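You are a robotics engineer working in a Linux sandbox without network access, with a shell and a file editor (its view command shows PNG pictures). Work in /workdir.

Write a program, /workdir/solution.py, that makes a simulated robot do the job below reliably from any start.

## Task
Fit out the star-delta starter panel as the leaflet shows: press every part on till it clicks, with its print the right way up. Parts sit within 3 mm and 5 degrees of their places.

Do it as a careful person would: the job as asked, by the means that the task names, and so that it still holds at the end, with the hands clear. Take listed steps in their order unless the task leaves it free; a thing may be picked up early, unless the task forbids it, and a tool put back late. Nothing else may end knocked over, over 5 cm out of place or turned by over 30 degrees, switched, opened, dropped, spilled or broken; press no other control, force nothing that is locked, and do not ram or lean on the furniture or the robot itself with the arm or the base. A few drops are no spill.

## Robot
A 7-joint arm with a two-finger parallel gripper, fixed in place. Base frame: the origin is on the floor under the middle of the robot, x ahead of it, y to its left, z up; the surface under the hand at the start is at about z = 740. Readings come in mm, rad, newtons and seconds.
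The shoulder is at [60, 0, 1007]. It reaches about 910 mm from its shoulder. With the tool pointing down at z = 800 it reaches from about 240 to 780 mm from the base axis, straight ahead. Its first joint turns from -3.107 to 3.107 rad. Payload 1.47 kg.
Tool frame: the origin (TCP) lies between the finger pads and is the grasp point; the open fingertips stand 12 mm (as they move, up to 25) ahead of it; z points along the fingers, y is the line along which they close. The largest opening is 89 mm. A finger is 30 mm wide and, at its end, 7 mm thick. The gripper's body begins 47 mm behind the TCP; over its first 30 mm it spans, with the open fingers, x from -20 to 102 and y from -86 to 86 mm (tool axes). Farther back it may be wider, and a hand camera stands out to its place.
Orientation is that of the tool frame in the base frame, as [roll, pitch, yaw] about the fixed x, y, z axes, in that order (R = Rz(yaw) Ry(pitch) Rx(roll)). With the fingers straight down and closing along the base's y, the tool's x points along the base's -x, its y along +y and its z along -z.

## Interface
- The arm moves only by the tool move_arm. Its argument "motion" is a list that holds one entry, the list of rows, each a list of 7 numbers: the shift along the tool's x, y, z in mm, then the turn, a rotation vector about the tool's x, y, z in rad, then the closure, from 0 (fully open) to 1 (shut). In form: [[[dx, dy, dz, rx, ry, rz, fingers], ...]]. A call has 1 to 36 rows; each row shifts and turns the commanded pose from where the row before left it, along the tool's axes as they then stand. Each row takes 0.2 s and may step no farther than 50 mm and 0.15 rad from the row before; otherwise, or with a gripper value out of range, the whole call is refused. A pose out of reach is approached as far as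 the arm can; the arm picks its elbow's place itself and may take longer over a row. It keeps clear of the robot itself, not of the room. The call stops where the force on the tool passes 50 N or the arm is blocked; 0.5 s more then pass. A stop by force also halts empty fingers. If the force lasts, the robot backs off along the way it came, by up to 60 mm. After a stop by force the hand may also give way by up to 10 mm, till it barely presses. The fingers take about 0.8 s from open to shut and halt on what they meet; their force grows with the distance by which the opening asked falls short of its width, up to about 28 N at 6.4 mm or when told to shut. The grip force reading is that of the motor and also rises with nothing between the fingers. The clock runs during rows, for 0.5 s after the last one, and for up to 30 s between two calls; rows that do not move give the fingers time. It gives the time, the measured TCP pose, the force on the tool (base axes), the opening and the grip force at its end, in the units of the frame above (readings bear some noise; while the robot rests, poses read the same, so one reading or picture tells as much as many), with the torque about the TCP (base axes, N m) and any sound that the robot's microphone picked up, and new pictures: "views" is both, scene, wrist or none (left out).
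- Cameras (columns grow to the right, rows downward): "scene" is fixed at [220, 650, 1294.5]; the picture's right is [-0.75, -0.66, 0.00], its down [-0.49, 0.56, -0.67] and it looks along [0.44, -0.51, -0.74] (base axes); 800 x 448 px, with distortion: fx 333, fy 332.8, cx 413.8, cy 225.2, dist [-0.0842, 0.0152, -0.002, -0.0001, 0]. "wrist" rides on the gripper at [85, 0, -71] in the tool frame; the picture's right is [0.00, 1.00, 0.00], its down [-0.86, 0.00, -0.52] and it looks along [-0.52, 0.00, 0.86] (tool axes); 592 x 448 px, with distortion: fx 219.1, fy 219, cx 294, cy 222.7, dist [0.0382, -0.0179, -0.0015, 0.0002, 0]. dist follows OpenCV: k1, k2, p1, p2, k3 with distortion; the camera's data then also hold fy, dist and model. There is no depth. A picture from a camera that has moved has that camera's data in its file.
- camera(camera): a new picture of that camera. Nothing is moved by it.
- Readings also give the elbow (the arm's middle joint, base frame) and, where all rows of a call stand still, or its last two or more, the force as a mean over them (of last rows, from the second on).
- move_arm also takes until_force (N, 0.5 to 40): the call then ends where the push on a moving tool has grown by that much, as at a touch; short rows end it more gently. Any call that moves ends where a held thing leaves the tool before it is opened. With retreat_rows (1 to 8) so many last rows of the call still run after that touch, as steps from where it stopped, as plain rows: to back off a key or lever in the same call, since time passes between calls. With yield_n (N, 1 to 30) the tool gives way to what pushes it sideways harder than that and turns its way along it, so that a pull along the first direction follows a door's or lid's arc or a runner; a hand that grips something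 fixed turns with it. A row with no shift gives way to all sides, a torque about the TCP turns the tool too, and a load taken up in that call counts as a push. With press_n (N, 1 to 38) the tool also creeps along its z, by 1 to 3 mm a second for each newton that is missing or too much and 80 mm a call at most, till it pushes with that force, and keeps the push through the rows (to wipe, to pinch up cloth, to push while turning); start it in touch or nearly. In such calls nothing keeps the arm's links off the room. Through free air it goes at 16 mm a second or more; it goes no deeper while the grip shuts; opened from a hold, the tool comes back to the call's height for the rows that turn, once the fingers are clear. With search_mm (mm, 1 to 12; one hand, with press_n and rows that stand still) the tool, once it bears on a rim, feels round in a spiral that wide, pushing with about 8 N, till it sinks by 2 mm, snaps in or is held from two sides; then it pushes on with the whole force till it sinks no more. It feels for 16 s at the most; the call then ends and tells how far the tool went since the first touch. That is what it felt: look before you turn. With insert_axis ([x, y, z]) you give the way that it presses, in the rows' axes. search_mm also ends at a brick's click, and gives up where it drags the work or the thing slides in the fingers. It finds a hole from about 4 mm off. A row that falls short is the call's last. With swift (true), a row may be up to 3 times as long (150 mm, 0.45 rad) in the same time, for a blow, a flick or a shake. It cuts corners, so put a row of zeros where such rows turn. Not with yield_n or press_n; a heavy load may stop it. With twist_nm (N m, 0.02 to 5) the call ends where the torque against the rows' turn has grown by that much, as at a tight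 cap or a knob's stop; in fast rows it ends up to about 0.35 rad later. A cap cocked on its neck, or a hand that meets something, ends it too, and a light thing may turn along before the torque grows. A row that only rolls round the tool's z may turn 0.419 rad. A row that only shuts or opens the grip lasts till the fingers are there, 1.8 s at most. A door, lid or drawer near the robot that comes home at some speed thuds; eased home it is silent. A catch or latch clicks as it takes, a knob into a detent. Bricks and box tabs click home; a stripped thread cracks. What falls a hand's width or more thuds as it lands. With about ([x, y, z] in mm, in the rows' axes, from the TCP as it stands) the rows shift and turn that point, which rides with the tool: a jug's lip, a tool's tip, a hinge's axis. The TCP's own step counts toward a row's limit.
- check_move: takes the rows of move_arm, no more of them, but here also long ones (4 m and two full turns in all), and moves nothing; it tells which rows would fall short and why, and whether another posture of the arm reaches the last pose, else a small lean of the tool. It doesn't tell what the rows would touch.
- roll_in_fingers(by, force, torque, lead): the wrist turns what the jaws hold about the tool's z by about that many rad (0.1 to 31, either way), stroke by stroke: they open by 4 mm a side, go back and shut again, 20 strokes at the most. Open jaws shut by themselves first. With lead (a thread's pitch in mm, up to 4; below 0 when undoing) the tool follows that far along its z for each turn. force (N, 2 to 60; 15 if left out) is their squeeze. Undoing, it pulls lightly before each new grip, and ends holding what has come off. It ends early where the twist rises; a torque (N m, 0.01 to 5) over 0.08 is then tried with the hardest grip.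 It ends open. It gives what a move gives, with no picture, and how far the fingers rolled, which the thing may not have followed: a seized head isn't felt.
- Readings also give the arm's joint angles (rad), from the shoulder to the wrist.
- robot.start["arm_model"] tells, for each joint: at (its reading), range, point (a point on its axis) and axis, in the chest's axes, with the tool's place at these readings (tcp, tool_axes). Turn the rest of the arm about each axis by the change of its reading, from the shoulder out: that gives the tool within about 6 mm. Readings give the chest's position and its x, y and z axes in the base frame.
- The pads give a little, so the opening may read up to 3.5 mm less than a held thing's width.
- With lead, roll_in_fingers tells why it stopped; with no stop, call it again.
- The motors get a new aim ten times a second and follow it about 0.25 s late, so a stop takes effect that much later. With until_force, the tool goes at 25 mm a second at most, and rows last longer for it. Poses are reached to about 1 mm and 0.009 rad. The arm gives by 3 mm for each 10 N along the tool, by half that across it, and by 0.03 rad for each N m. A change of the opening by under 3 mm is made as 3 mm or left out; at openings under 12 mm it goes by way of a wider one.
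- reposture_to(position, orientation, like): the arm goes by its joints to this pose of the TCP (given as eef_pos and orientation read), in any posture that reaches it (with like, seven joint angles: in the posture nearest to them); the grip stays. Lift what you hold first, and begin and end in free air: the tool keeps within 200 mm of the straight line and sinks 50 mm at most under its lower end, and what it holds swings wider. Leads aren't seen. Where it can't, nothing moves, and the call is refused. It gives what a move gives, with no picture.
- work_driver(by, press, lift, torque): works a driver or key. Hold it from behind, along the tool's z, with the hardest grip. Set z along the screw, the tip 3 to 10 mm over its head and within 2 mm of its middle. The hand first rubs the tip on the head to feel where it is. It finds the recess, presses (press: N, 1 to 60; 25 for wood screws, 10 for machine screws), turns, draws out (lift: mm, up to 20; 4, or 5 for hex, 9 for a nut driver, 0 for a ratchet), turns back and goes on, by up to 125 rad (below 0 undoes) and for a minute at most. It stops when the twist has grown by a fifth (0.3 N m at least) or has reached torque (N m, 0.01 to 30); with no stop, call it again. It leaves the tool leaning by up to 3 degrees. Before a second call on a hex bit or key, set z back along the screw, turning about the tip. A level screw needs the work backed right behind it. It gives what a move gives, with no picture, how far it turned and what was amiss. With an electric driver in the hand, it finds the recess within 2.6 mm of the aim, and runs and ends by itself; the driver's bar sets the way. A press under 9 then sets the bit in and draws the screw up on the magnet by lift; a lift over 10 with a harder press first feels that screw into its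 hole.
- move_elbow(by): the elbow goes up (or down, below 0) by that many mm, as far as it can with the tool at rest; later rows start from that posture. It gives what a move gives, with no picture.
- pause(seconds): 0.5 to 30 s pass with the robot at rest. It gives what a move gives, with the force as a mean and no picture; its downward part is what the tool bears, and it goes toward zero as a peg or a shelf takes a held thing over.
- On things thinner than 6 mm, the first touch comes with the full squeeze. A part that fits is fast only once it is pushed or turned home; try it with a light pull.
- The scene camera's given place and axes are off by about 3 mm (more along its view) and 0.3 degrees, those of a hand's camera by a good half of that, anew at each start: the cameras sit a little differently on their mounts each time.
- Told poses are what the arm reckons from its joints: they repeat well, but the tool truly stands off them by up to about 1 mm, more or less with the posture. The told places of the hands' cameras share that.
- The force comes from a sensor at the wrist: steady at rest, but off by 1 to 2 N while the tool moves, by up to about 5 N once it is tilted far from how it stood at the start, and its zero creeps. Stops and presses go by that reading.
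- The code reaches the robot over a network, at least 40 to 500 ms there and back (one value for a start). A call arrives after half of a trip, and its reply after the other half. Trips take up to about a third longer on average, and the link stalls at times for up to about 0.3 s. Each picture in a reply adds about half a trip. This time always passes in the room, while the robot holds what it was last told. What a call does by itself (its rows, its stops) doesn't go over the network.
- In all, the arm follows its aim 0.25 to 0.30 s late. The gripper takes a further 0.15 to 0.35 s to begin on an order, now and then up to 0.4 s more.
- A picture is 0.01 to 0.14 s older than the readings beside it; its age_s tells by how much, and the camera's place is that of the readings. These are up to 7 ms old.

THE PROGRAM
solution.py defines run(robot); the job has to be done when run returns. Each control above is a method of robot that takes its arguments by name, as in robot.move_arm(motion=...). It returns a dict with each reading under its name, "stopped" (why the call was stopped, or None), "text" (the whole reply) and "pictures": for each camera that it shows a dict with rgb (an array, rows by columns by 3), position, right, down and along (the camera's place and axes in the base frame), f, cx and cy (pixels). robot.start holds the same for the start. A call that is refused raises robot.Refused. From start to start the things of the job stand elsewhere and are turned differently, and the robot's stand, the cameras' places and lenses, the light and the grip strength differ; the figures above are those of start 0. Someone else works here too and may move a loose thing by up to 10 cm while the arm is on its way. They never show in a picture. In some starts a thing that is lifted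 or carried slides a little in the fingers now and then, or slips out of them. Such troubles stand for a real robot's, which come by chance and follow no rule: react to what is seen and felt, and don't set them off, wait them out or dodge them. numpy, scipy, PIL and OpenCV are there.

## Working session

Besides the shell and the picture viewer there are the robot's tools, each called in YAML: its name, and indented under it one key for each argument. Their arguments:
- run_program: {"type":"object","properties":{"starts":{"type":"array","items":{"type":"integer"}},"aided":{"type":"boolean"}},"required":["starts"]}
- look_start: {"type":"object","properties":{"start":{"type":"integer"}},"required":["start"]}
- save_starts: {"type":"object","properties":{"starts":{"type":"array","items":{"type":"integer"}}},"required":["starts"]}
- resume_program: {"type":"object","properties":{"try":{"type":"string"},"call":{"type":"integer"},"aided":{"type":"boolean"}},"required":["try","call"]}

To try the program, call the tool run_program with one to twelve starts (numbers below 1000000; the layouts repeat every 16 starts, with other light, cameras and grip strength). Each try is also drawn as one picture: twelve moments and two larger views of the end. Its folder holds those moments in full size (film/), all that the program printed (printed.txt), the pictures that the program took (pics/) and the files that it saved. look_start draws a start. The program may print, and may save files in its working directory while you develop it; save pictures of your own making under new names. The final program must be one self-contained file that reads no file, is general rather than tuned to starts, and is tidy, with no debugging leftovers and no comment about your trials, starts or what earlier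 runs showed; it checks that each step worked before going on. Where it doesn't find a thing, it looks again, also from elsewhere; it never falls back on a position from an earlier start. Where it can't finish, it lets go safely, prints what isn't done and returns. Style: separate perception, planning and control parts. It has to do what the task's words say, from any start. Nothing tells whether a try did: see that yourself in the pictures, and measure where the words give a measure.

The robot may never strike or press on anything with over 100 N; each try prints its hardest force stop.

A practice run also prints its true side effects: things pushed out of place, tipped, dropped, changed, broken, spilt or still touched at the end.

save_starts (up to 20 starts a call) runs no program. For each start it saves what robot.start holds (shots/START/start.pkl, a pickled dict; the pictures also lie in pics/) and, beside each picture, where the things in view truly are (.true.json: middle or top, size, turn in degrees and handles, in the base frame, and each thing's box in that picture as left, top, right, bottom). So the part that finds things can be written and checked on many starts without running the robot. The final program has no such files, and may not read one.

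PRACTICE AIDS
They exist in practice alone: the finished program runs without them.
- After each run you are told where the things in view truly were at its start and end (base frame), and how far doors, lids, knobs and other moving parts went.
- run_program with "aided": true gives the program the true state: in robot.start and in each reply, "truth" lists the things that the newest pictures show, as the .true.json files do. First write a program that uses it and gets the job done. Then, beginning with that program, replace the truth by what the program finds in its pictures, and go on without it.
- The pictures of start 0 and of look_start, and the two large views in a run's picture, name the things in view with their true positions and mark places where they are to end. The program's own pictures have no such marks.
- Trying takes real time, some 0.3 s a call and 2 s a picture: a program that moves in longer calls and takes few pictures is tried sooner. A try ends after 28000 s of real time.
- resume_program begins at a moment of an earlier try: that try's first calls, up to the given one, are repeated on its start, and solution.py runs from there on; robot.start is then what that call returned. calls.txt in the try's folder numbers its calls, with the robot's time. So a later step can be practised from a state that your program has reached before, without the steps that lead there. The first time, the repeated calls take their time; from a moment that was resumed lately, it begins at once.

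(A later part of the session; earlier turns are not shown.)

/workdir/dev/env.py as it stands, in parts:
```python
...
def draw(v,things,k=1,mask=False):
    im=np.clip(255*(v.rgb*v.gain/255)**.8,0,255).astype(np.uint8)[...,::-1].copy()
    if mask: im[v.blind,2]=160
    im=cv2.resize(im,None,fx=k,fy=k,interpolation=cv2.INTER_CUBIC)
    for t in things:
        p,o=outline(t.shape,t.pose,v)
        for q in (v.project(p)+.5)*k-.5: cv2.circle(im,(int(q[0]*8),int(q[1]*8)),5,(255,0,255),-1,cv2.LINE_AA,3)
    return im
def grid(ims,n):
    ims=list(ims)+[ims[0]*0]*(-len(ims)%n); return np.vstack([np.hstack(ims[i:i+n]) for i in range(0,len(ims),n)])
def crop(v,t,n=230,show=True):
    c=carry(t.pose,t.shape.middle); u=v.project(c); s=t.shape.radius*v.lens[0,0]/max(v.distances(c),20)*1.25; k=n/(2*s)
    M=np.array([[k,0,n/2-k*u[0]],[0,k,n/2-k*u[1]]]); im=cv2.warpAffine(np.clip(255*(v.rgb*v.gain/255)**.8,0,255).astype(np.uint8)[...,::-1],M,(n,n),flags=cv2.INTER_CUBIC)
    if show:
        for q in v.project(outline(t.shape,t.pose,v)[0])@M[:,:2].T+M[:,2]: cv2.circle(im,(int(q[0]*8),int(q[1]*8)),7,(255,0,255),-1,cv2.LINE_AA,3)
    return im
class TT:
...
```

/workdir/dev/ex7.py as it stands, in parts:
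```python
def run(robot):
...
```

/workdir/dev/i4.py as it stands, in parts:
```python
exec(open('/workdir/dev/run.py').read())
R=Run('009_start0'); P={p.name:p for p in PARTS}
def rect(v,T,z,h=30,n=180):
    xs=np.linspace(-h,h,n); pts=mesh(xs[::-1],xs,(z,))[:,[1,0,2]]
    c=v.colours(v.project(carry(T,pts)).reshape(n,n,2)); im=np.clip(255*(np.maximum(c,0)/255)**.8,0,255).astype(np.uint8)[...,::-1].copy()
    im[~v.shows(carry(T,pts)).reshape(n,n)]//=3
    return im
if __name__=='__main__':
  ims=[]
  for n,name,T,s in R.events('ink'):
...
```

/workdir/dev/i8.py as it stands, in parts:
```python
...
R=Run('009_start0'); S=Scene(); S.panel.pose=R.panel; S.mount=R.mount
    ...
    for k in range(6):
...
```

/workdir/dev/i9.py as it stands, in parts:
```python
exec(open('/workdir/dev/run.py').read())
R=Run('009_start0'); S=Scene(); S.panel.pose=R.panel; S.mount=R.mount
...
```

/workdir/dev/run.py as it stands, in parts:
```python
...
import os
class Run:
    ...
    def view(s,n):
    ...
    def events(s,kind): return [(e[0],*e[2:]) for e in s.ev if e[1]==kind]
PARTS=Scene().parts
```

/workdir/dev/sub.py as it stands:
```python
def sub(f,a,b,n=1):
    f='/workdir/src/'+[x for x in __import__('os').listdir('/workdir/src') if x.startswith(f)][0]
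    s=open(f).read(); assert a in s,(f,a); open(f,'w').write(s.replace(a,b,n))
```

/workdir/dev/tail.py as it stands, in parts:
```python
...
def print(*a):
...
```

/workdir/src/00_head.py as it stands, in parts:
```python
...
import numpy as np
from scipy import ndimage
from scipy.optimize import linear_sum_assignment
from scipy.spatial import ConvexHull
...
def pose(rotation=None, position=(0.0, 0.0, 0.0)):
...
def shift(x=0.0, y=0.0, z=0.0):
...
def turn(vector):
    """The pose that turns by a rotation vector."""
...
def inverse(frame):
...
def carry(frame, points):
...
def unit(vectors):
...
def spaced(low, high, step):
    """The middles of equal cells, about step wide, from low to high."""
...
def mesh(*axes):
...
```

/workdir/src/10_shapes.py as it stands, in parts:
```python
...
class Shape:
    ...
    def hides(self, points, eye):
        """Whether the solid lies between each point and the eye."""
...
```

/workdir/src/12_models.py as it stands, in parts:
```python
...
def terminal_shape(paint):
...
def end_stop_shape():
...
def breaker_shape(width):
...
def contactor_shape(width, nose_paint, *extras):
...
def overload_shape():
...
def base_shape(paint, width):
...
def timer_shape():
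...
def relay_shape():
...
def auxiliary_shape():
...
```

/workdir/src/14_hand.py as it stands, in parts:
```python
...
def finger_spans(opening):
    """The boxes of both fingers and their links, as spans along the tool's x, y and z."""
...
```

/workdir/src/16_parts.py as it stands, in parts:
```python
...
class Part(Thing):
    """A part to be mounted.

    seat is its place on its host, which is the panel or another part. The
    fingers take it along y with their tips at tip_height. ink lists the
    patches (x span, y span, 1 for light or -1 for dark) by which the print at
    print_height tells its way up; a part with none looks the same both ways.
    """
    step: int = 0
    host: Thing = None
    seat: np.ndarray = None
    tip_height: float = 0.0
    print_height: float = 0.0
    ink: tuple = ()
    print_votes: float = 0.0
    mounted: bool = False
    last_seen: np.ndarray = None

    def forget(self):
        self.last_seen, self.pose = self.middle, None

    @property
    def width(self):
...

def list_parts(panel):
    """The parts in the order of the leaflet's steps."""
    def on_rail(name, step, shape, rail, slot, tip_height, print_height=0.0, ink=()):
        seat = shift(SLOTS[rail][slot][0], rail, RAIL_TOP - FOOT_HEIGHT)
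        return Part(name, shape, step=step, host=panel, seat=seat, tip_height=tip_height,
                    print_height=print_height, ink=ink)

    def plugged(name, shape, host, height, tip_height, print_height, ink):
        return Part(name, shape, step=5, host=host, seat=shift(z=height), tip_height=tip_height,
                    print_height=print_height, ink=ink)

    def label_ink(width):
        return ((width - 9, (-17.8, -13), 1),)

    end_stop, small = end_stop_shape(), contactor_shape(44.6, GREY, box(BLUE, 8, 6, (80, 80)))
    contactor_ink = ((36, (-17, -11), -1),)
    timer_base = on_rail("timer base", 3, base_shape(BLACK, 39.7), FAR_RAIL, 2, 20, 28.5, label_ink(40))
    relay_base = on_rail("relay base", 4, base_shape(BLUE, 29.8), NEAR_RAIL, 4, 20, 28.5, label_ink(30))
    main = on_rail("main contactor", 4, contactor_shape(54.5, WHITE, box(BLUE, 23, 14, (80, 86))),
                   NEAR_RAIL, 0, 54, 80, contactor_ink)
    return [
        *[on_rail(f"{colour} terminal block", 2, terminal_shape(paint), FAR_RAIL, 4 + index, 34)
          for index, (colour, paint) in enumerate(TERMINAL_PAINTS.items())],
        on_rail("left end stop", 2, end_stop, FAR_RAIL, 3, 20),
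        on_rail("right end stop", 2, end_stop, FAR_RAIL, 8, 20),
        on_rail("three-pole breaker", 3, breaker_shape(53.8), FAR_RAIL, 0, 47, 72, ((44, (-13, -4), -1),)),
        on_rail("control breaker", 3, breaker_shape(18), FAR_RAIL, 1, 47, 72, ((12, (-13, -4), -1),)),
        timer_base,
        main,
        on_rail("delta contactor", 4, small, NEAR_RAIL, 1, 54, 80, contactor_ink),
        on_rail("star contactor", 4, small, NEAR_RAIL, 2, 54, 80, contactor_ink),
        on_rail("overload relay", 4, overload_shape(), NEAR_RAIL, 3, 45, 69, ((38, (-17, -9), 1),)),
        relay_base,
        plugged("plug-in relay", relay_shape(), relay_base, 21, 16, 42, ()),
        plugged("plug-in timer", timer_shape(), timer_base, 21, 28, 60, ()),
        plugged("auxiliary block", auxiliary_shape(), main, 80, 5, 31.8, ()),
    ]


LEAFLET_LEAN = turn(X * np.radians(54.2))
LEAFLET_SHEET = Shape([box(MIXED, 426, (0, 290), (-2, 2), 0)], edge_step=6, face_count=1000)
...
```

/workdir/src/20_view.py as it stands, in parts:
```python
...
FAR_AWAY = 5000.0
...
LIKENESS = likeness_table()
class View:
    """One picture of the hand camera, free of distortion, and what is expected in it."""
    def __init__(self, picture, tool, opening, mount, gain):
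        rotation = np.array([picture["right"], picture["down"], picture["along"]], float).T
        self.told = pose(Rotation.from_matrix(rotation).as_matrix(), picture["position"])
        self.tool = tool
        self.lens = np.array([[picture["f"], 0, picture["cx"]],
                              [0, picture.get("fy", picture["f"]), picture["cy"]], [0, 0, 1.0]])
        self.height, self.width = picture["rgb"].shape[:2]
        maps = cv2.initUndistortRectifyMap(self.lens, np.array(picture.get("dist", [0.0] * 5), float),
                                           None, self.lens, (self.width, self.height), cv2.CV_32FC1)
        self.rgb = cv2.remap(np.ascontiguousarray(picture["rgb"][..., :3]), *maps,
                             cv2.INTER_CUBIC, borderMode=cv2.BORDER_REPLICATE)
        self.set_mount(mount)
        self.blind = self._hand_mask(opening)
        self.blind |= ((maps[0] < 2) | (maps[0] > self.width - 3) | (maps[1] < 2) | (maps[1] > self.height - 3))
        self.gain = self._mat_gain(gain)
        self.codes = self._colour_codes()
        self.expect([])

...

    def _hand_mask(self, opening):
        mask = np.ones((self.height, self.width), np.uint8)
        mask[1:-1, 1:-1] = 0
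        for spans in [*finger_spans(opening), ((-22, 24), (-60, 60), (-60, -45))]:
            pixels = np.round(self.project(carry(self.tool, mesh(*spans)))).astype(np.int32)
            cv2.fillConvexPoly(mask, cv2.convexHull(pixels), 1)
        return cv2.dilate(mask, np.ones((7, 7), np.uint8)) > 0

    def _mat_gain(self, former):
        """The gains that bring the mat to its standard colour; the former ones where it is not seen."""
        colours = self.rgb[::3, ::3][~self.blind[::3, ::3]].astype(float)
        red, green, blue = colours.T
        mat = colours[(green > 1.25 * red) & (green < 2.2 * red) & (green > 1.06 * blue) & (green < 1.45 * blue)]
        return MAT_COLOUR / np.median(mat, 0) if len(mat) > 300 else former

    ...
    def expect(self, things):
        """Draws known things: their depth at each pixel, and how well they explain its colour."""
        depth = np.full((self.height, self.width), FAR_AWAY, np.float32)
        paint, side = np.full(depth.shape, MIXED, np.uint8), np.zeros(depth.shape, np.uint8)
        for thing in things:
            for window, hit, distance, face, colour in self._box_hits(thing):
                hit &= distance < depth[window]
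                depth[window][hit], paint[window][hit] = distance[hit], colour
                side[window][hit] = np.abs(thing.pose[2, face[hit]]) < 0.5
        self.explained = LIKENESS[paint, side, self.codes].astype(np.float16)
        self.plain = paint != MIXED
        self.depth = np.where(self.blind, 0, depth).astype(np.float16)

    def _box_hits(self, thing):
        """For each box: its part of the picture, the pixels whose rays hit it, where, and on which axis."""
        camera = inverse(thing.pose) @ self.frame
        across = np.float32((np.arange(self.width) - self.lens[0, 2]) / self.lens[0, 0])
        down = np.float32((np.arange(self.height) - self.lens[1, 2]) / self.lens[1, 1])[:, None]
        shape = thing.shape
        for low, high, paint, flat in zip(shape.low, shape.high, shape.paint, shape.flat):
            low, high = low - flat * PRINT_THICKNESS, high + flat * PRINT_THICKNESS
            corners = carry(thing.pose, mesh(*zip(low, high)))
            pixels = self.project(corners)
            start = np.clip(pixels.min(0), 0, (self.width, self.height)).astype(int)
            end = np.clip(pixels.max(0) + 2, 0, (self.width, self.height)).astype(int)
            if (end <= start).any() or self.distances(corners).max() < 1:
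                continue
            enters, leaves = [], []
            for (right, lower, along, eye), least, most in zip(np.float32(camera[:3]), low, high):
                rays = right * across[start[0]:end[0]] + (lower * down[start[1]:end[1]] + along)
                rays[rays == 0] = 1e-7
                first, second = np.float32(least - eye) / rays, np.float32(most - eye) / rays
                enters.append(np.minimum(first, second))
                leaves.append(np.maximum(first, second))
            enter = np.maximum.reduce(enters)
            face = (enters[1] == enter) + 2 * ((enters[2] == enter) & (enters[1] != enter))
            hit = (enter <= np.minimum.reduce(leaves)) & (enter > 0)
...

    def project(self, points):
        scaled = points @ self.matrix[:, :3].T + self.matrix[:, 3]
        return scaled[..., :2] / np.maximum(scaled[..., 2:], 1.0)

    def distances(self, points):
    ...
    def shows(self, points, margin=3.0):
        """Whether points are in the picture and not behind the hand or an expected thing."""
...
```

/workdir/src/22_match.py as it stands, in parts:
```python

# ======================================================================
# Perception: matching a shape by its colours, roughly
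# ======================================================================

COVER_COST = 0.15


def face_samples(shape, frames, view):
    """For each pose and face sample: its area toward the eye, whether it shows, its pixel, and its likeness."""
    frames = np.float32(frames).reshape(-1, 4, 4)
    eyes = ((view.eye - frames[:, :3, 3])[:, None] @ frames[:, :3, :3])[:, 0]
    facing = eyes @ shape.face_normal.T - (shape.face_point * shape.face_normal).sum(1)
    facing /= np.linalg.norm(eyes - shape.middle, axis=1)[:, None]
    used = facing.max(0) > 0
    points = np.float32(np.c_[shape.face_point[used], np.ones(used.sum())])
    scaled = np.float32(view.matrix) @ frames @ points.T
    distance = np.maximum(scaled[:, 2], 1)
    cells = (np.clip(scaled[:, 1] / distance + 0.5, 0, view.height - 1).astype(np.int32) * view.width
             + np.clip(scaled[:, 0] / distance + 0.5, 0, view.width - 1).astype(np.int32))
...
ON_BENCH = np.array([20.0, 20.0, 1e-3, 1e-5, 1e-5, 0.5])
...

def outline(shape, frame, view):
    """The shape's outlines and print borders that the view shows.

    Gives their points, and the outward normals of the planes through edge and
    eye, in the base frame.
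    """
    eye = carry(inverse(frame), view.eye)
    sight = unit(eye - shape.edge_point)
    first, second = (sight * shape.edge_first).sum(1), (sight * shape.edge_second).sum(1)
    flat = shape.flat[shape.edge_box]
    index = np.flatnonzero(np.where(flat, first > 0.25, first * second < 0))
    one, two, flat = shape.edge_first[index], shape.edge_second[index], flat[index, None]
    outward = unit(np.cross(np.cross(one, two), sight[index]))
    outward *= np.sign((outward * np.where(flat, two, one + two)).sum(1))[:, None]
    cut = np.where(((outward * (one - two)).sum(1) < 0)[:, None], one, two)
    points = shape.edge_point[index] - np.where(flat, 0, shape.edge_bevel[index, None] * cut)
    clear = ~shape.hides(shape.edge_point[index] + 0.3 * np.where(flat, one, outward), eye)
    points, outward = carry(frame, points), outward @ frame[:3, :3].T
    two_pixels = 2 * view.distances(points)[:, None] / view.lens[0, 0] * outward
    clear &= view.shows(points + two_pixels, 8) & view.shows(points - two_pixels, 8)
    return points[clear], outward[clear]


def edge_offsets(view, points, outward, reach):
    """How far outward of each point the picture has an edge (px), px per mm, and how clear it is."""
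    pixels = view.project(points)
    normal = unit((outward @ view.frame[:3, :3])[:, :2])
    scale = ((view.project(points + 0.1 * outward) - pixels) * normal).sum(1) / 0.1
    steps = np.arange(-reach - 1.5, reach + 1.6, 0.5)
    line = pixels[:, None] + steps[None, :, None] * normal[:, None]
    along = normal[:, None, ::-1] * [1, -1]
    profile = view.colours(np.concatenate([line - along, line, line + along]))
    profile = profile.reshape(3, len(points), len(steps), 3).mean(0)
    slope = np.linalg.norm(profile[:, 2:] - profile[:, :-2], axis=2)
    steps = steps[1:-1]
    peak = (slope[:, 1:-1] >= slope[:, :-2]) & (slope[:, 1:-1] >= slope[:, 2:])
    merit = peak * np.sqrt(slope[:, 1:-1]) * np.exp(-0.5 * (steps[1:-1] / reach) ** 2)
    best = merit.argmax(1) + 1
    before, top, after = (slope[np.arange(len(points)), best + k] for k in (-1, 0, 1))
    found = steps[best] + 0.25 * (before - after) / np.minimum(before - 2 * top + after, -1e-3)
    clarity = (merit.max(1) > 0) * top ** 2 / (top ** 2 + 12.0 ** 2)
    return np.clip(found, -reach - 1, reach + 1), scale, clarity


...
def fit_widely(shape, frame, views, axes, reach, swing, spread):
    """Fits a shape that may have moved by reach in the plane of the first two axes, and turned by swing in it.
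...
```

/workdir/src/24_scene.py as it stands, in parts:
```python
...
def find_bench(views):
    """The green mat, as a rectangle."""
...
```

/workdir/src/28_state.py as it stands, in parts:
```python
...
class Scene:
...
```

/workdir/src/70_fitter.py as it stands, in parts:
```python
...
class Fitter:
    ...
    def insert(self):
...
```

```bash
cd /workdir && python - <<'E'
import sys; sys.path.insert(0,'/workdir/dev')
from sub import sub
sub('20','''        self.blind = self._hand_mask(opening)
        self.blind |= ((maps[0] < 2) | (maps[0] > self.width - 3) | (maps[1] < 2) | (maps[1] > self.height - 3))
''','''        self.hand_depth = self._hand_depth(opening)
        self.hand_depth[(maps[0] < 2) | (maps[0] > self.width - 3) | (maps[1] < 2) | (maps[1] > self.height - 3)] = 0
        self.hand_depth[[0, -1]] = self.hand_depth[:, [0, -1]] = 0
''')
s=open('/workdir/src/20_view.py').read()
a=s.index('    def _hand_mask'); b=s.index('    def _mat_gain')
s=s[:a]+'''    def _hand_depth(self, opening):
        """How far off the hand's own parts are at each pixel, with a rim round them."""
        depth = np.full((self.height, self.width), FAR_AWAY, np.float32)
        for spans in [*finger_spans(opening), ((-22, 24), (-60, 60), (-60, -45))]:
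            for window, hit, distance, _ in self._box_hits(self.tool, *np.transpose(spans)):
                depth[window][hit] = np.minimum(distance, depth[window])[hit]
        return np.float16(np.where(depth < FAR_AWAY, depth, cv2.erode(depth, np.ones((7, 7), np.uint8))))

'''+s[b:]
s=s.replace("self.rgb[::3, ::3][~self.blind[::3, ::3]]","self.rgb[::3, ::3][self.hand_depth[::3, ::3] == FAR_AWAY]")
a=s.index('        for thing in things:\n            for window'); b=s.index('    def project')
s=s[:a]+'''        for thing in things:
            shape = thing.shape
            for low, high, colour, extra in zip(shape.low, shape.high, shape.paint, shape.flat * PRINT_THICKNESS):
                for window, hit, distance, face in self._box_hits(thing.pose, low - extra, high + extra):
                    hit &= distance < depth[window]
                    depth[window][hit], paint[window][hit] = distance[hit], colour
                    side[window][hit] = np.abs(thing.pose[2, face[hit]]) < 0.5
        self.explained = LIKENESS[paint, side, self.codes].astype(np.float16)
        self.plain = paint != MIXED
        self.depth = np.minimum(np.float16(depth), self.hand_depth)

    def _box_hits(self, frame, low, high):
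        """If a box is in view: its part of the picture, the pixels whose rays hit it, where, and on which axis."""
        corners = carry(frame, mesh(*zip(low, high)))
        pixels = self.project(corners)
        start = np.clip(pixels.min(0), 0, (self.width, self.height)).astype(int)
        end = np.clip(pixels.max(0) + 2, 0, (self.width, self.height)).astype(int)
        if (end <= start).any() or self.distances(corners).max() < 1:
            return
        across, down = (np.float32((np.arange(start[k], end[k]) - self.lens[k, 2]) / self.lens[k, k]) for k in (0, 1))
        enters, leaves = [], []
        for (right, lower, along, eye), least, most in zip(np.float32(inverse(frame) @ self.frame), low, high):
            rays = right * across + (lower * down[:, None] + along)
            rays[rays == 0] = 1e-7
            first, second = np.float32(least - eye) / rays, np.float32(most - eye) / rays
            enters.append(np.minimum(first, second))
            leaves.append(np.maximum(first, second))
        enter = np.maximum.reduce(enters)
        face = (enters[1] == enter) + 2 * ((enters[2] == enter) & (enters[1] != enter))
        yield np.s_[start[1]:end[1], start[0]:end[0]], (enter <= np.minimum.reduce(leaves)) & (enter > 0), enter, face

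'''+s[b:]
open('/workdir/src/20_view.py','w').write(s)
s=open('/workdir/src/22_match.py').read()
a=s.index('def outline'); b=s.index('def edge_offsets')
s=s[:a]+'''def outline(shape, frame, view):
    """The shape's outlines, upper creases and print borders that the view shows.

    Gives their points, and the normals of the planes through edge and eye, in the base frame.
    """
    eye = carry(inverse(frame), view.eye)
    sight = unit(eye - shape.edge_point)
    first, second = (sight * shape.edge_first).sum(1), (sight * shape.edge_second).sum(1)
    flat = shape.flat[shape.edge_box]
    crease = (np.minimum(first, second) > 0.25) & (np.abs((shape.edge_first - shape.edge_second) @ frame[2, :3]) > 0.5)&CREASE
    index = np.flatnonzero(np.where(flat, first > 0.25, (first * second < 0) | crease))
    one, two, flat, crease = shape.edge_first[index], shape.edge_second[index], flat[index, None], crease[index, None]
    outward = unit(np.cross(np.cross(one, two), sight[index]))
    outward *= np.where((outward * np.where(flat, two, one + two)).sum(1) < 0, -1, 1)[:, None]
    cut = np.where(crease, (one + two) / 2, np.where(((outward * (one - two)).sum(1) < 0)[:, None], one, two))
    points = shape.edge_point[index] - np.where(flat, 0, shape.edge_bevel[index, None] * cut)
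    clear = ~shape.hides(shape.edge_point[index] + 0.3 * np.where(flat | crease, one, outward), eye)
    points, outward = carry(frame, points), outward @ frame[:3, :3].T
    two_pixels = 2 * view.distances(points)[:, None] / view.lens[0, 0] * outward
    clear &= view.shows(points + two_pixels, 12) & view.shows(points - two_pixels, 12)
    return points[clear], outward[clear]


CREASE=True
'''+s[b:]
open('/workdir/src/22_match.py','w').write(s)
E
sed -i 's/    if mask: im\[v.blind,2\]=160/    if mask: im[v.hand_depth<5000,2]=160/' dev/env.py
cat >> dev/i9.py <<'E'
    ims.append(crop(v,TT(p.shape,T),165)); cv2.putText(ims[-1],str(n),(2,12),0,.45,(0,255,255))
cv2.imwrite('v/a.png',grid(ims,8))
E
python dev/i9.py
```

```text
40 yellow te sh 1.00 firm 0.78 loose 0.81 [ 0.6  0.3 -0.9] 2.9(0.84) 2.0(0.83) 3.5(0.82)
53 yellow te sh 0.85 firm 0.65 loose 0.84 [-1.3  2.3  1.5]
55 yellow te sh 0.83 firm 0.77 loose 0.90 [-3.  3.  2.]
67 green ter sh 1.00 firm 0.69 loose 0.66 [0.5 0.4 0.5] 2.1(0.72)
80 green ter sh 0.90 firm 0.77 loose 0.85 [-2.8  1.9  1.4]
82 green ter sh 0.53 firm 0.73 loose 0.76 [-1.2  1.   0.8] 3.2(0.69)
97 red termi sh 1.00 firm 0.64 loose 0.71 [0.1 3.  3.8] 18.7(0.67) 5.2(0.76) 18.1(0.67)
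110 red termi sh 0.80 firm 0.73 loose 0.89 [-1.6  1.5  2. ]
112 red termi sh 0.79 firm 0.82 loose 0.85 [-1.7  0.8  1.2]
126 blue term sh 1.00 firm 0.76 loose 0.85 [ 0.6 -0.5 -2.1]
139 blue term sh 1.00 firm 0.86 loose 0.86 [-1.1  0.1 -0.4]
154 blue term sh 0.90 firm 0.76 loose 0.92 [-3.5  2.3  1.7]
156 blue term sh 0.58 firm 0.83 loose 0.85 [-2.3  1.8  1.6] 4.1(0.79) 2.6(0.84)
172 left end  sh 0.67 firm 0.74 loose 0.87 [-8.4 11.9  7.6] 6.0(0.88) 6.1(0.88) 12.6(0.89) 12.7(0.95)
185 left end  sh 0.84 firm 0.74 loose 0.73 [-2.2  2.4  2. ]
187 left end  sh 0.38 firm 0.49 loose 0.58 [ -3.6   3.6 -12.3] 8.9(0.61) 6.5(0.67) 23.3(0.60) 2.7(0.60)
202 right end sh 0.95 firm 0.61 loose 0.79 [-1.2  0.6 -1.3] 3.1(0.74) 3.9(0.75) 3.8(0.68) 7.0(0.58)
213 right end sh 0.67 firm 0.83 loose 0.89 [-10.2  13.7  15. ] 10.9(0.98) 4.9(0.83) 9.9(0.98) 3.0(0.92) 5.4(0.93)
227 right end sh 0.84 firm 0.66 loose 0.86 [-3.6  2.7  2.6]
229 right end sh 0.31 firm 0.31 loose 0.64 [-2.6  2.5 -9.3] 2.4(0.65)
244 three-pol sh 1.00 firm 0.67 loose 0.67 [-0.2  0.4 -0.9] 2.0(0.67)
255 three-pol sh 0.78 firm 0.72 loose 0.79 [-0.1  0.9 -1. ]
257 three-pol sh 0.78 firm 0.73 loose 0.77 [-0.9  0.5  0.8]
269 control b sh 0.88 firm 0.78 loose 0.86 [-1.6  1.3  1. ]
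271 control b sh 0.88 firm 0.74 loose 0.83 [-1.2  0.9  0.5] 2.9(0.80) 2.9(0.80) 2.8(0.80) 2.5(0.82) 2.8(0.80)
283 timer bas sh 0.75 firm 0.64 loose 0.67 [-2.9 -1.6  6.1] 3.4(0.65) 4.5(0.68) 5.1(0.67)
285 timer bas sh 0.75 firm 0.64 loose 0.74 [ 0.3  1.6 -2.2]
297 main cont sh 1.00 firm 0.31 loose 0.57 [-5.7 -4.9 -1.5] 2.8(0.53) 2.9(0.55) 2.4(0.62) 8.5(0.53)
321 main cont sh 0.85 firm 0.68 loose 0.76 [0.4 0.8 0.7]
323 main cont sh 0.76 firm 0.76 loose 0.81 [ 0.7  0.1 -0.7] 2.3(0.75)
338 delta con sh 0.93 firm 0.72 loose 0.80 [ 1.2 -0.4  0. ]
351 delta con sh 0.82 firm 0.73 loose 0.78 [-2.5  1.7  1.2]
353 delta con sh 0.57 firm 0.74 loose 0.81 [ 0.5 -0.4 -1. ] 2.0(0.72) 2.2(0.73) 2.2(0.74)
370 star cont sh 0.82 firm 0.65 loose 0.73 [-2.5  1.5  1.3] 2.5(0.63) 8.7(0.54)
372 star cont sh 0.80 firm 0.76 loose 0.76 [ 0.4 -0.1  0.1]
386 overload  sh 0.78 firm 0.67 loose 0.76 [-1.1  1.8  1.4]
388 overload  sh 0.79 firm 0.75 loose 0.81 [-0.8  0.5  0.7]
400 relay bas sh 0.73 firm 0.72 loose 0.80 [-2.   0.4  3.8]
402 relay bas sh 0.48 firm 0.74 loose 0.78 [ 0.1  0.9 -1.5] 4.0(0.75) 3.3(0.75) 3.4(0.75) 3.4(0.76) 4.1(0.74)
418 plug-in r sh 1.00 firm 0.37 loose 0.80 [-5.9  4.8 16.8] 2.0(0.85)
429 plug-in r sh 1.00 firm 0.44 loose 0.63 [-7.8  5.5 24.3] 2.1(0.70) 15.3(0.71) 15.0(0.72) 11.2(0.61)
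517 plug-in t sh 1.00 firm 0.74 loose 0.79 [-2.8  1.4  3.4]
530 plug-in t sh 1.00 firm 0.69 loose 0.70 [-0.7  0.2  0.3]
532 plug-in t sh 1.00 firm 0.70 loose 0.73 [-0.5  0.2  0.1]
548 auxiliary sh 1.00 firm 0.87 loose 0.87 [-2.6  7.7 12. ] 4.5(0.89) 10.2(0.82) 6.4(0.93) 2.8(0.85) 5.2(0.91)
559 auxiliary sh 1.00 firm 0.50 loose 0.56 [-2.5  2.8  3.2] 7.2(0.58) 5.5(0.52) 8.5(0.55)
570 auxiliary sh 1.00 firm 0.62 loose 0.66 [-1.3  1.7  2.8]
572 auxiliary sh 1.00 firm 0.68 loose 0.69 [ 0.   0.5 -1.1] 2.7(0.68)
```

View /workdir/v/a.png

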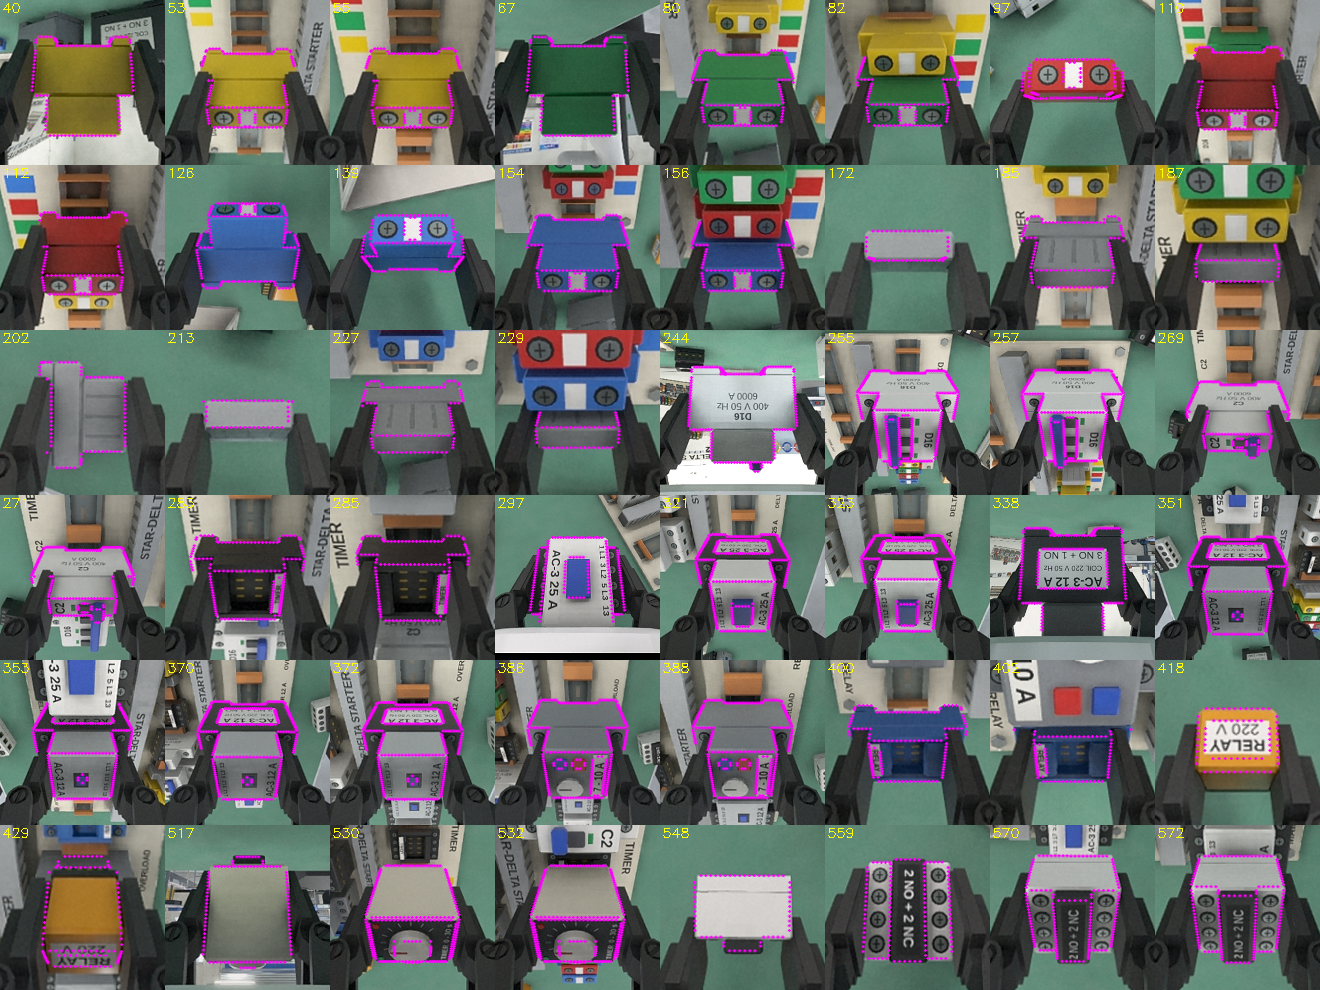

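```bash
cd /workdir
python -c "
import PIL,cv2,numpy,scipy,sys;print(PIL.__version__,cv2.__version__,numpy.__version__,scipy.__version__,sys.version)
from PIL import ImageFont,features;print(features.check('freetype2'),ImageFont.load_default(20))"; python dev/i8.py | cut -c1-110; cat > dev/i10.py <<'E'
exec(open('/workdir/dev/i4.py').read().split("if __name__")[0])
S=Scene(); S.panel.pose=R.panel; S.bench=find_bench([R.view(n) for n in sorted(R.file)[:14]]); ims=[]
for n,name,T,s in R.events('ink'):
    if n in (315,346,381,424,525,565,395,278):
        v=R.view(n); v.expect([S.bench]); p=P[name]
        if n==424: T=T@turn(-Z*np.pi/2)
        if n in (346,381,525): T=T@HALF_TURN
        T,_=fit_widely(p.shape,T,[v],np.eye(3),14,.3,ON_BENCH)
        im=rect(v,T,p.print_height,25,300)
        for k in range(0,301,30): im[k:k+1,::6]=(0,255,255); im[::6,k:k+1]=(0,255,255)
        im[150,::2]=im[::2,150]=(0,0,255); ims.append(im)
cv2.imwrite('v/a.png',grid(ims,4))
E
python dev/i10.py
```

```text
12.3.0 4.12.0 2.3.5 1.16.1 3.13.15 (main, Aug  5 2026, 12:25:43) [GCC 15.3.0]
True <PIL.ImageFont.FreeTypeFont object at 0x7f92a1f17770>
35 yellow termina merit 0.94 moved 0.0 t 0.05 [0.46 0.46 0.54 0.41]
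46 yellow termina merit 0.91 moved 0.2 t 0.06 [0.44 0.29 0.29 0.31]
62 green terminal merit 0.94 moved 0.0 t 0.07 [0.42 0.47 0.52 0.39]
73 green terminal merit 0.85 moved 0.2 t 0.11 [0.44 0.35 0.3  0.42]
92 red terminal b merit 0.90 moved 0.7 t 0.08 [0.37 0.5  0.48 0.36]
103 red terminal b merit 0.90 moved 0.2 t 0.09 [0.4  0.43 0.34 0.45]
119 blue terminal  merit 0.93 moved 0.4 t 0.14 [0.46 0.42 0.54 0.42]
132 blue terminal  merit 0.93 moved 0.3 t 0.15 [0.44 0.49 0.53 0.39]
147 blue terminal  merit 0.92 moved 0.2 t 0.06 [0.46 0.35 0.33 0.35]
165 left end stop merit 0.94 moved 0.2 t 0.06 [0.53 0.53 0.6  0.37]
178 left end stop merit 0.86 moved 0.2 t 0.05 [0.4  0.39 0.35 0.5 ]
195 right end stop merit 0.93 moved 0.2 t 0.06 [0.44 0.43 0.62 0.45]
208 right end stop merit 0.94 moved 0.4 t 0.06 [0.38 0.51 0.63 0.4 ]
221 right end stop merit 0.92 moved 0.1 t 0.05 [0.42 0.44 0.26 0.3 ]
238 three-pole bre merit 0.89 moved 0.4 t 0.07 [0.48 0.41 0.48 0.32]
250 three-pole bre merit 0.87 moved 0.4 t 0.09 [0.52 0.33 0.39 0.31]
264 control breake merit 0.90 moved 0.5 t 0.06 [0.45 0.44 0.24 0.36]
278 timer base merit 0.85 moved 0.1 t 0.05 [0.41 0.52 0.53 0.4 ]
292 main contactor merit 0.81 moved 0.4 t 0.14 [0.4  0.38 0.34 0.33] 1.1(0.74)
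303 main contactor merit 0.83 moved 10.0 t 0.09 [0.45 0.42 0.44 0.34]
315 main contactor merit 0.79 moved 3.5 t 0.09 [0.53 0.38 0.42 0.23]
333 delta contacto merit 0.91 moved 0.2 t 0.08 [0.4  0.5  0.39 0.38]
346 delta contacto merit 0.85 moved 0.1 t 0.08 [0.54 0.47 0.41 0.45]
363 star contactor merit 0.81 moved 0.0 t 0.09 [0.44 0.49 0.45 0.33]
381 overload relay merit 0.71 moved 0.4 t 0.08 [0.5  0.44 0.45 0.37] 1.4(0.68)
395 relay base merit 0.89 moved 0.2 t 0.06 [0.47 0.52 0.45 0.41]
410 plug-in relay merit 0.83 moved 0.1 t 0.05 [0.31 0.36 0.41 0.08]
424 plug-in relay merit 0.85 moved 0.3 t 0.04 [0.31 0.29 0.49 0.23] 1.1(0.82)
512 plug-in timer merit 0.96 moved 0.0 t 0.06 [0.44 0.46 0.57 0.46]
525 plug-in timer merit 0.79 moved 0.2 t 0.07 [0.33 0.35 0.57 0.31]
541 auxiliary bloc merit 0.90 moved 0.1 t 0.08 [0.4  0.58 0.51 0.35]
554 auxiliary bloc merit 0.87 moved 0.1 t 0.08 [0.46 0.43 0.48 0.3 ]
565 auxiliary bloc merit 0.85 moved 0.3 t 0.06 [0.46 0.51 0.49 0.31]
```

View /workdir/v/a.png

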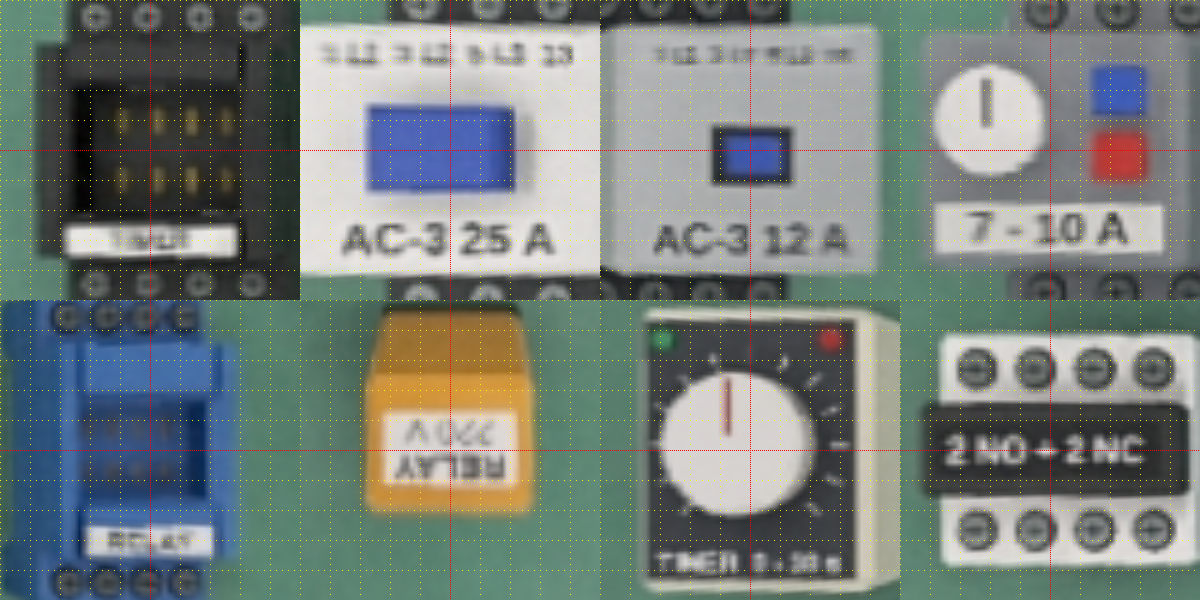

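```bash
cd /workdir && python - <<'E'
import sys; sys.path.insert(0,'/workdir/dev')
from sub import sub
s=open('/workdir/src/22_match.py').read()
a=s.index('def outline'); b=s.index('def edge_offsets')
s=s[:a]+'''def outline(shape, frame, view):
    """The shape's outlines and print borders that the view shows.

    Gives their points, and the outward normals of the planes through edge and
    eye, in the base frame.
    """
    eye = carry(inverse(frame), view.eye)
    sight = unit(eye - shape.edge_point)
    first, second = (sight * shape.edge_first).sum(1), (sight * shape.edge_second).sum(1)
    flat = shape.flat[shape.edge_box]
    index = np.flatnonzero(np.where(flat, first > 0.25, first * second < 0))
    one, two, flat = shape.edge_first[index], shape.edge_second[index], flat[index, None]
    outward = unit(np.cross(np.cross(one, two), sight[index]))
    outward *= np.sign((outward * np.where(flat, two, one + two)).sum(1))[:, None]
    cut = np.where(((outward * (one - two)).sum(1) < 0)[:, None], one, two)
    points = shape.edge_point[index] - np.where(flat, 0, shape.edge_bevel[index, None] * cut)
    clear = ~shape.hides(shape.edge_point[index] + 0.3 * np.where(flat, one, outward), eye)
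    points, outward = carry(frame, points), outward @ frame[:3, :3].T
    two_pixels = 2 * view.distances(points)[:, None] / view.lens[0, 0] * outward
    clear &= view.shows(points + two_pixels, 12) & view.shows(points - two_pixels, 12)
    return points[clear], outward[clear]


'''+s[b:]
open('/workdir/src/22_match.py','w').write(s)
sub('00','from scipy import ndimage\n','from PIL import Image, ImageDraw, ImageFont\nfrom scipy import ndimage\n')
open('/workdir/src/13_lettering.py','w').write('''

class Lettering:
    """The print on a part's top, as tones at points that lie the same after a half turn.

    Each line is (text, width, y span, 1 for light or -1 for dark). With no text it is a plain bar.
    """

    STEP = 0.4

    def __init__(self, height, *lines):
        half = np.max([(width / 2, np.abs(span).max()) for _, width, span, _ in lines], 0) + 0.8
        xs, ys = (spaced(-size, size, self.STEP) for size in half)
        tones, used = np.zeros((len(xs), len(ys))), np.zeros((len(xs), len(ys)), bool)
        for text, width, (low, high), tone in lines:
            across, up = np.abs(xs) < width / 2, (ys > low) & (ys < high)
            tones[np.ix_(across, up)] = tone * self._ink(text, across.sum(), up.sum())[::-1].T
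            used[np.ix_(np.abs(xs) < width / 2 + 0.8, (ys > low - 0.8) & (ys < high + 0.8))] = True
        used |= used[::-1, ::-1]
        self.points = mesh(xs, ys, (height,))[used.ravel()]
        self.tones = ndimage.gaussian_filter(tones, 1.2)[used]

    @staticmethod
    def _ink(text, columns, rows):
        if not text:
            return np.ones((rows, columns))
        sheet = Image.new("L", (40 * len(text), 70))
        ImageDraw.Draw(sheet).text((5, 5), text, 255, ImageFont.load_default(40), stroke_width=1)
        return np.asarray(sheet.crop(sheet.getbbox()).resize((columns, rows), Image.BOX)) / 255
''')
open('/workdir/src/26_print.py','w').write('''

# ======================================================================
# Perception: which way up a print is
# ======================================================================

def print_score(lettering, frame, view):
    """From about 1 where a print stands as the pose has it, to -1 where it is upside down; 0 if it is hidden."""
    shown = view.shows(carry(frame, lettering.points), 1)
    shown &= shown[::-1]
    if shown.mean() < 0.7:
        return 0.0
    offsets = mesh(*[np.arange(-1.2, 1.3, 0.4)] * 2, (0,))
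    colours = view.colours(view.project(carry(frame, lettering.points[shown] + offsets[:, None])))
    seen, tones = np.sqrt(np.maximum(colours @ (0.6, 0.4, 0), 0)), lettering.tones[shown]
    seen, tones = unit(seen - seen.mean(1, keepdims=True)), unit(tones - tones.mean())
    return float(((seen @ tones).max() - (seen @ tones[::-1]).max()) / (1 - tones @ tones[::-1]))
''')
s=open('/workdir/src/16_parts.py').read()
a=s.index('    seat is its place'); b=s.index('    print_votes')
s=s[:a]+'''    seat is its place on its host, which is the panel or another part. The
    fingers take it along y with their tips at tip_height. A part with no
    lettering looks the same both ways up.
    """
    step: int = 0
    host: Thing = None
    seat: np.ndarray = None
    tip_height: float = 0.0
    lettering: Lettering = None
'''+s[b:]
a=s.index('def list_parts'); b=s.index('LEAFLET_LEAN')
s=s[:a]+'''def list_parts(panel):
    """The parts in the order of the leaflet's steps."""
    def on_rail(name, step, shape, rail, slot, tip_height, lettering=None):
        seat = shift(SLOTS[rail][slot][0], rail, RAIL_TOP - FOOT_HEIGHT)
        return Part(name, shape, step=step, host=panel, seat=seat, tip_height=tip_height, lettering=lettering)

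    def plugged(name, shape, host, height, tip_height, lettering):
        return Part(name, shape, step=5, host=host, seat=shift(z=height), tip_height=tip_height, lettering=lettering)

    def breaker(name, width, slot):
        toggle = Lettering(72, ("", width - 8, (-13, -4), -1))
        return on_rail(name, 3, breaker_shape(width), FAR_RAIL, slot, 47, toggle)

    def base(name, step, paint, width, rail, slot):
        label = Lettering(28.5, ("", width - 11, (-17, -13), 1))
        return on_rail(name, step, base_shape(paint, width), rail, slot, 20, label)

    def contactor(name, shape, slot, rating, widths):
        lettering = Lettering(80, (rating, widths[0], (-17.5, -12.3), -1),
                              ("1 L1  3 L2  5 L3  13", widths[1], (14.5, 17.6), -0.8))
        return on_rail(name, 4, shape, NEAR_RAIL, slot, 54, lettering)

    end_stop = end_stop_shape()
    small = contactor_shape(44.6, GREY, box(BLACK, 13, 9.5, (80, 80)))
    main = contactor("main contactor", contactor_shape(54.5, WHITE, box(BLUE, 23, 14, (80, 86))), 0,
                     "AC-3 25 A", (35, 41.5))
    timer_base = base("timer base", 3, BLACK, 39.7, FAR_RAIL, 2)
    relay_base = base("relay base", 4, BLUE, 29.8, NEAR_RAIL, 4)
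    return [
        *[on_rail(f"{colour} terminal block", 2, terminal_shape(paint), FAR_RAIL, 4 + index, 34)
          for index, (colour, paint) in enumerate(TERMINAL_PAINTS.items())],
        on_rail("left end stop", 2, end_stop, FAR_RAIL, 3, 20),
        on_rail("right end stop", 2, end_stop, FAR_RAIL, 8, 20),
        breaker("three-pole breaker", 53.8, 0),
        breaker("control breaker", 18, 1),
        timer_base,
        main,
        contactor("delta contactor", small, 1, "AC-3 12 A", (32.3, 33)),
        contactor("star contactor", small, 2, "AC-3 12 A", (32.3, 33)),
        on_rail("overload relay", 4, overload_shape(), NEAR_RAIL, 3, 45, Lettering(69, ("", 36, (-17, -13), 1))),
        relay_base,
        plugged("plug-in relay", relay_shape(), relay_base, 21, 16,
                Lettering(42.2, ("RELAY", 18, (0.8, 4.8), -1), ("220 V", 15, (-4.8, -0.8), -0.55))),
        plugged("plug-in timer", timer_shape(), timer_base, 21, 28,
                Lettering(60, ("TIMER  0 - 30 s", 30.5, (-20.6, -17.3), 1))),
        plugged("auxiliary block", auxiliary_shape(), main, 80, 5,
                Lettering(32, ("2 NO + 2 NC", 32.8, (-2.4, 2.4), 1))),
    ]


'''+s[b:]
open('/workdir/src/16_parts.py','w').write(s)
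E
cat > dev/i11.py <<'E'
exec(open('/workdir/dev/run.py').read())
R=Run('009_start0'); P={p.name:p for p in PARTS}
S=Scene(); S.panel.pose=R.panel; S.bench=find_bench([R.view(n) for n in sorted(R.file)[:14]]); rng=np.random.default_rng(0)
hov={e[0] for e in R.events('review')}
for n,name,T,s in R.events('ink'):
    if 425<n<505: continue
    v=R.view(n); p=P[name]
    if n==424: T=T@turn(-Z*np.pi/2)
    if n in hov: v.expect([S.bench]); T,_=fit_widely(p.shape,T,[v],np.eye(3),14,.3,ON_BENCH)
    o=[print_score(p.lettering,T,v)]; rgb=v.rgb
    for bl,no in ((.7,3),(1.1,5)):
        v.rgb=np.clip(cv2.GaussianBlur(rgb.astype(float),(0,0),bl)+rng.normal(0,no,rgb.shape),0,255).astype(np.uint8)
        sc=np.array([print_score(p.lettering,T@shift(*rng.uniform(-.9,.9,2))@turn(Z*rng.uniform(-.02,.02)),v) for k in range(8)]); o+=[sc.min(),sc.max()]
    print(n,name[:12],'H' if n in hov else ' ',np.array(o))
E
python dev/i11.py
```

```text
250 three-pole b H [0.91 0.88 0.94 0.91 0.95]
255 three-pole b   [0.85 0.84 0.87 0.87 0.89]
257 three-pole b   [0.87 0.86 0.89 0.88 0.9 ]
264 control brea H [0.85 0.87 0.9  0.89 0.94]
269 control brea   [0.8  0.8  0.87 0.83 0.89]
271 control brea   [0.76 0.8  0.82 0.83 0.86]
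278 timer base H [0.84 0.83 0.87 0.82 0.9 ]
283 timer base   [0.8  0.72 0.89 0.75 0.86]
285 timer base   [0.84 0.8  0.92 0.83 0.93]
303 main contact H [-0.77 -0.81 -0.72 -0.76 -0.65]
315 main contact H [0.78 0.72 0.84 0.69 0.77]
321 main contact   [0.45 0.35 0.41 0.25 0.38]
323 main contact   [0.44 0.36 0.42 0.29 0.33]
346 delta contac H [-0.77 -0.8  -0.68 -0.74 -0.69]
351 delta contac   [0.51 0.23 0.59 0.37 0.55]
353 delta contac   [0.5  0.41 0.57 0.29 0.47]
363 star contact H [-0.79 -0.81 -0.74 -0.78 -0.72]
370 star contact   [0.4  0.31 0.42 0.22 0.34]
372 star contact   [0.38 0.2  0.4  0.21 0.31]
381 overload rel H [-0.56 -0.7  -0.54 -0.7  -0.51]
386 overload rel   [0.51 0.43 0.67 0.45 0.68]
388 overload rel   [0.53 0.41 0.68 0.55 0.68]
395 relay base H [0.82 0.8  0.85 0.83 0.91]
400 relay base   [0.86 0.89 0.91 0.91 0.94]
402 relay base   [0.86 0.88 0.91 0.92 0.94]
424 plug-in rela H [-0.87 -0.93 -0.86 -0.95 -0.89]
525 plug-in time H [-0.77 -0.88 -0.49 -0.87 -0.52]
530 plug-in time   [-0.7  -0.76 -0.63 -0.75 -0.69]
532 plug-in time   [-0.7  -0.76 -0.69 -0.75 -0.69]
565 auxiliary bl H [0.74 0.6  0.65 0.46 0.49]
570 auxiliary bl   [0.73 0.47 0.71 0.53 0.6 ]
572 auxiliary bl   [0.72 0.6  0.7  0.43 0.59]
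```

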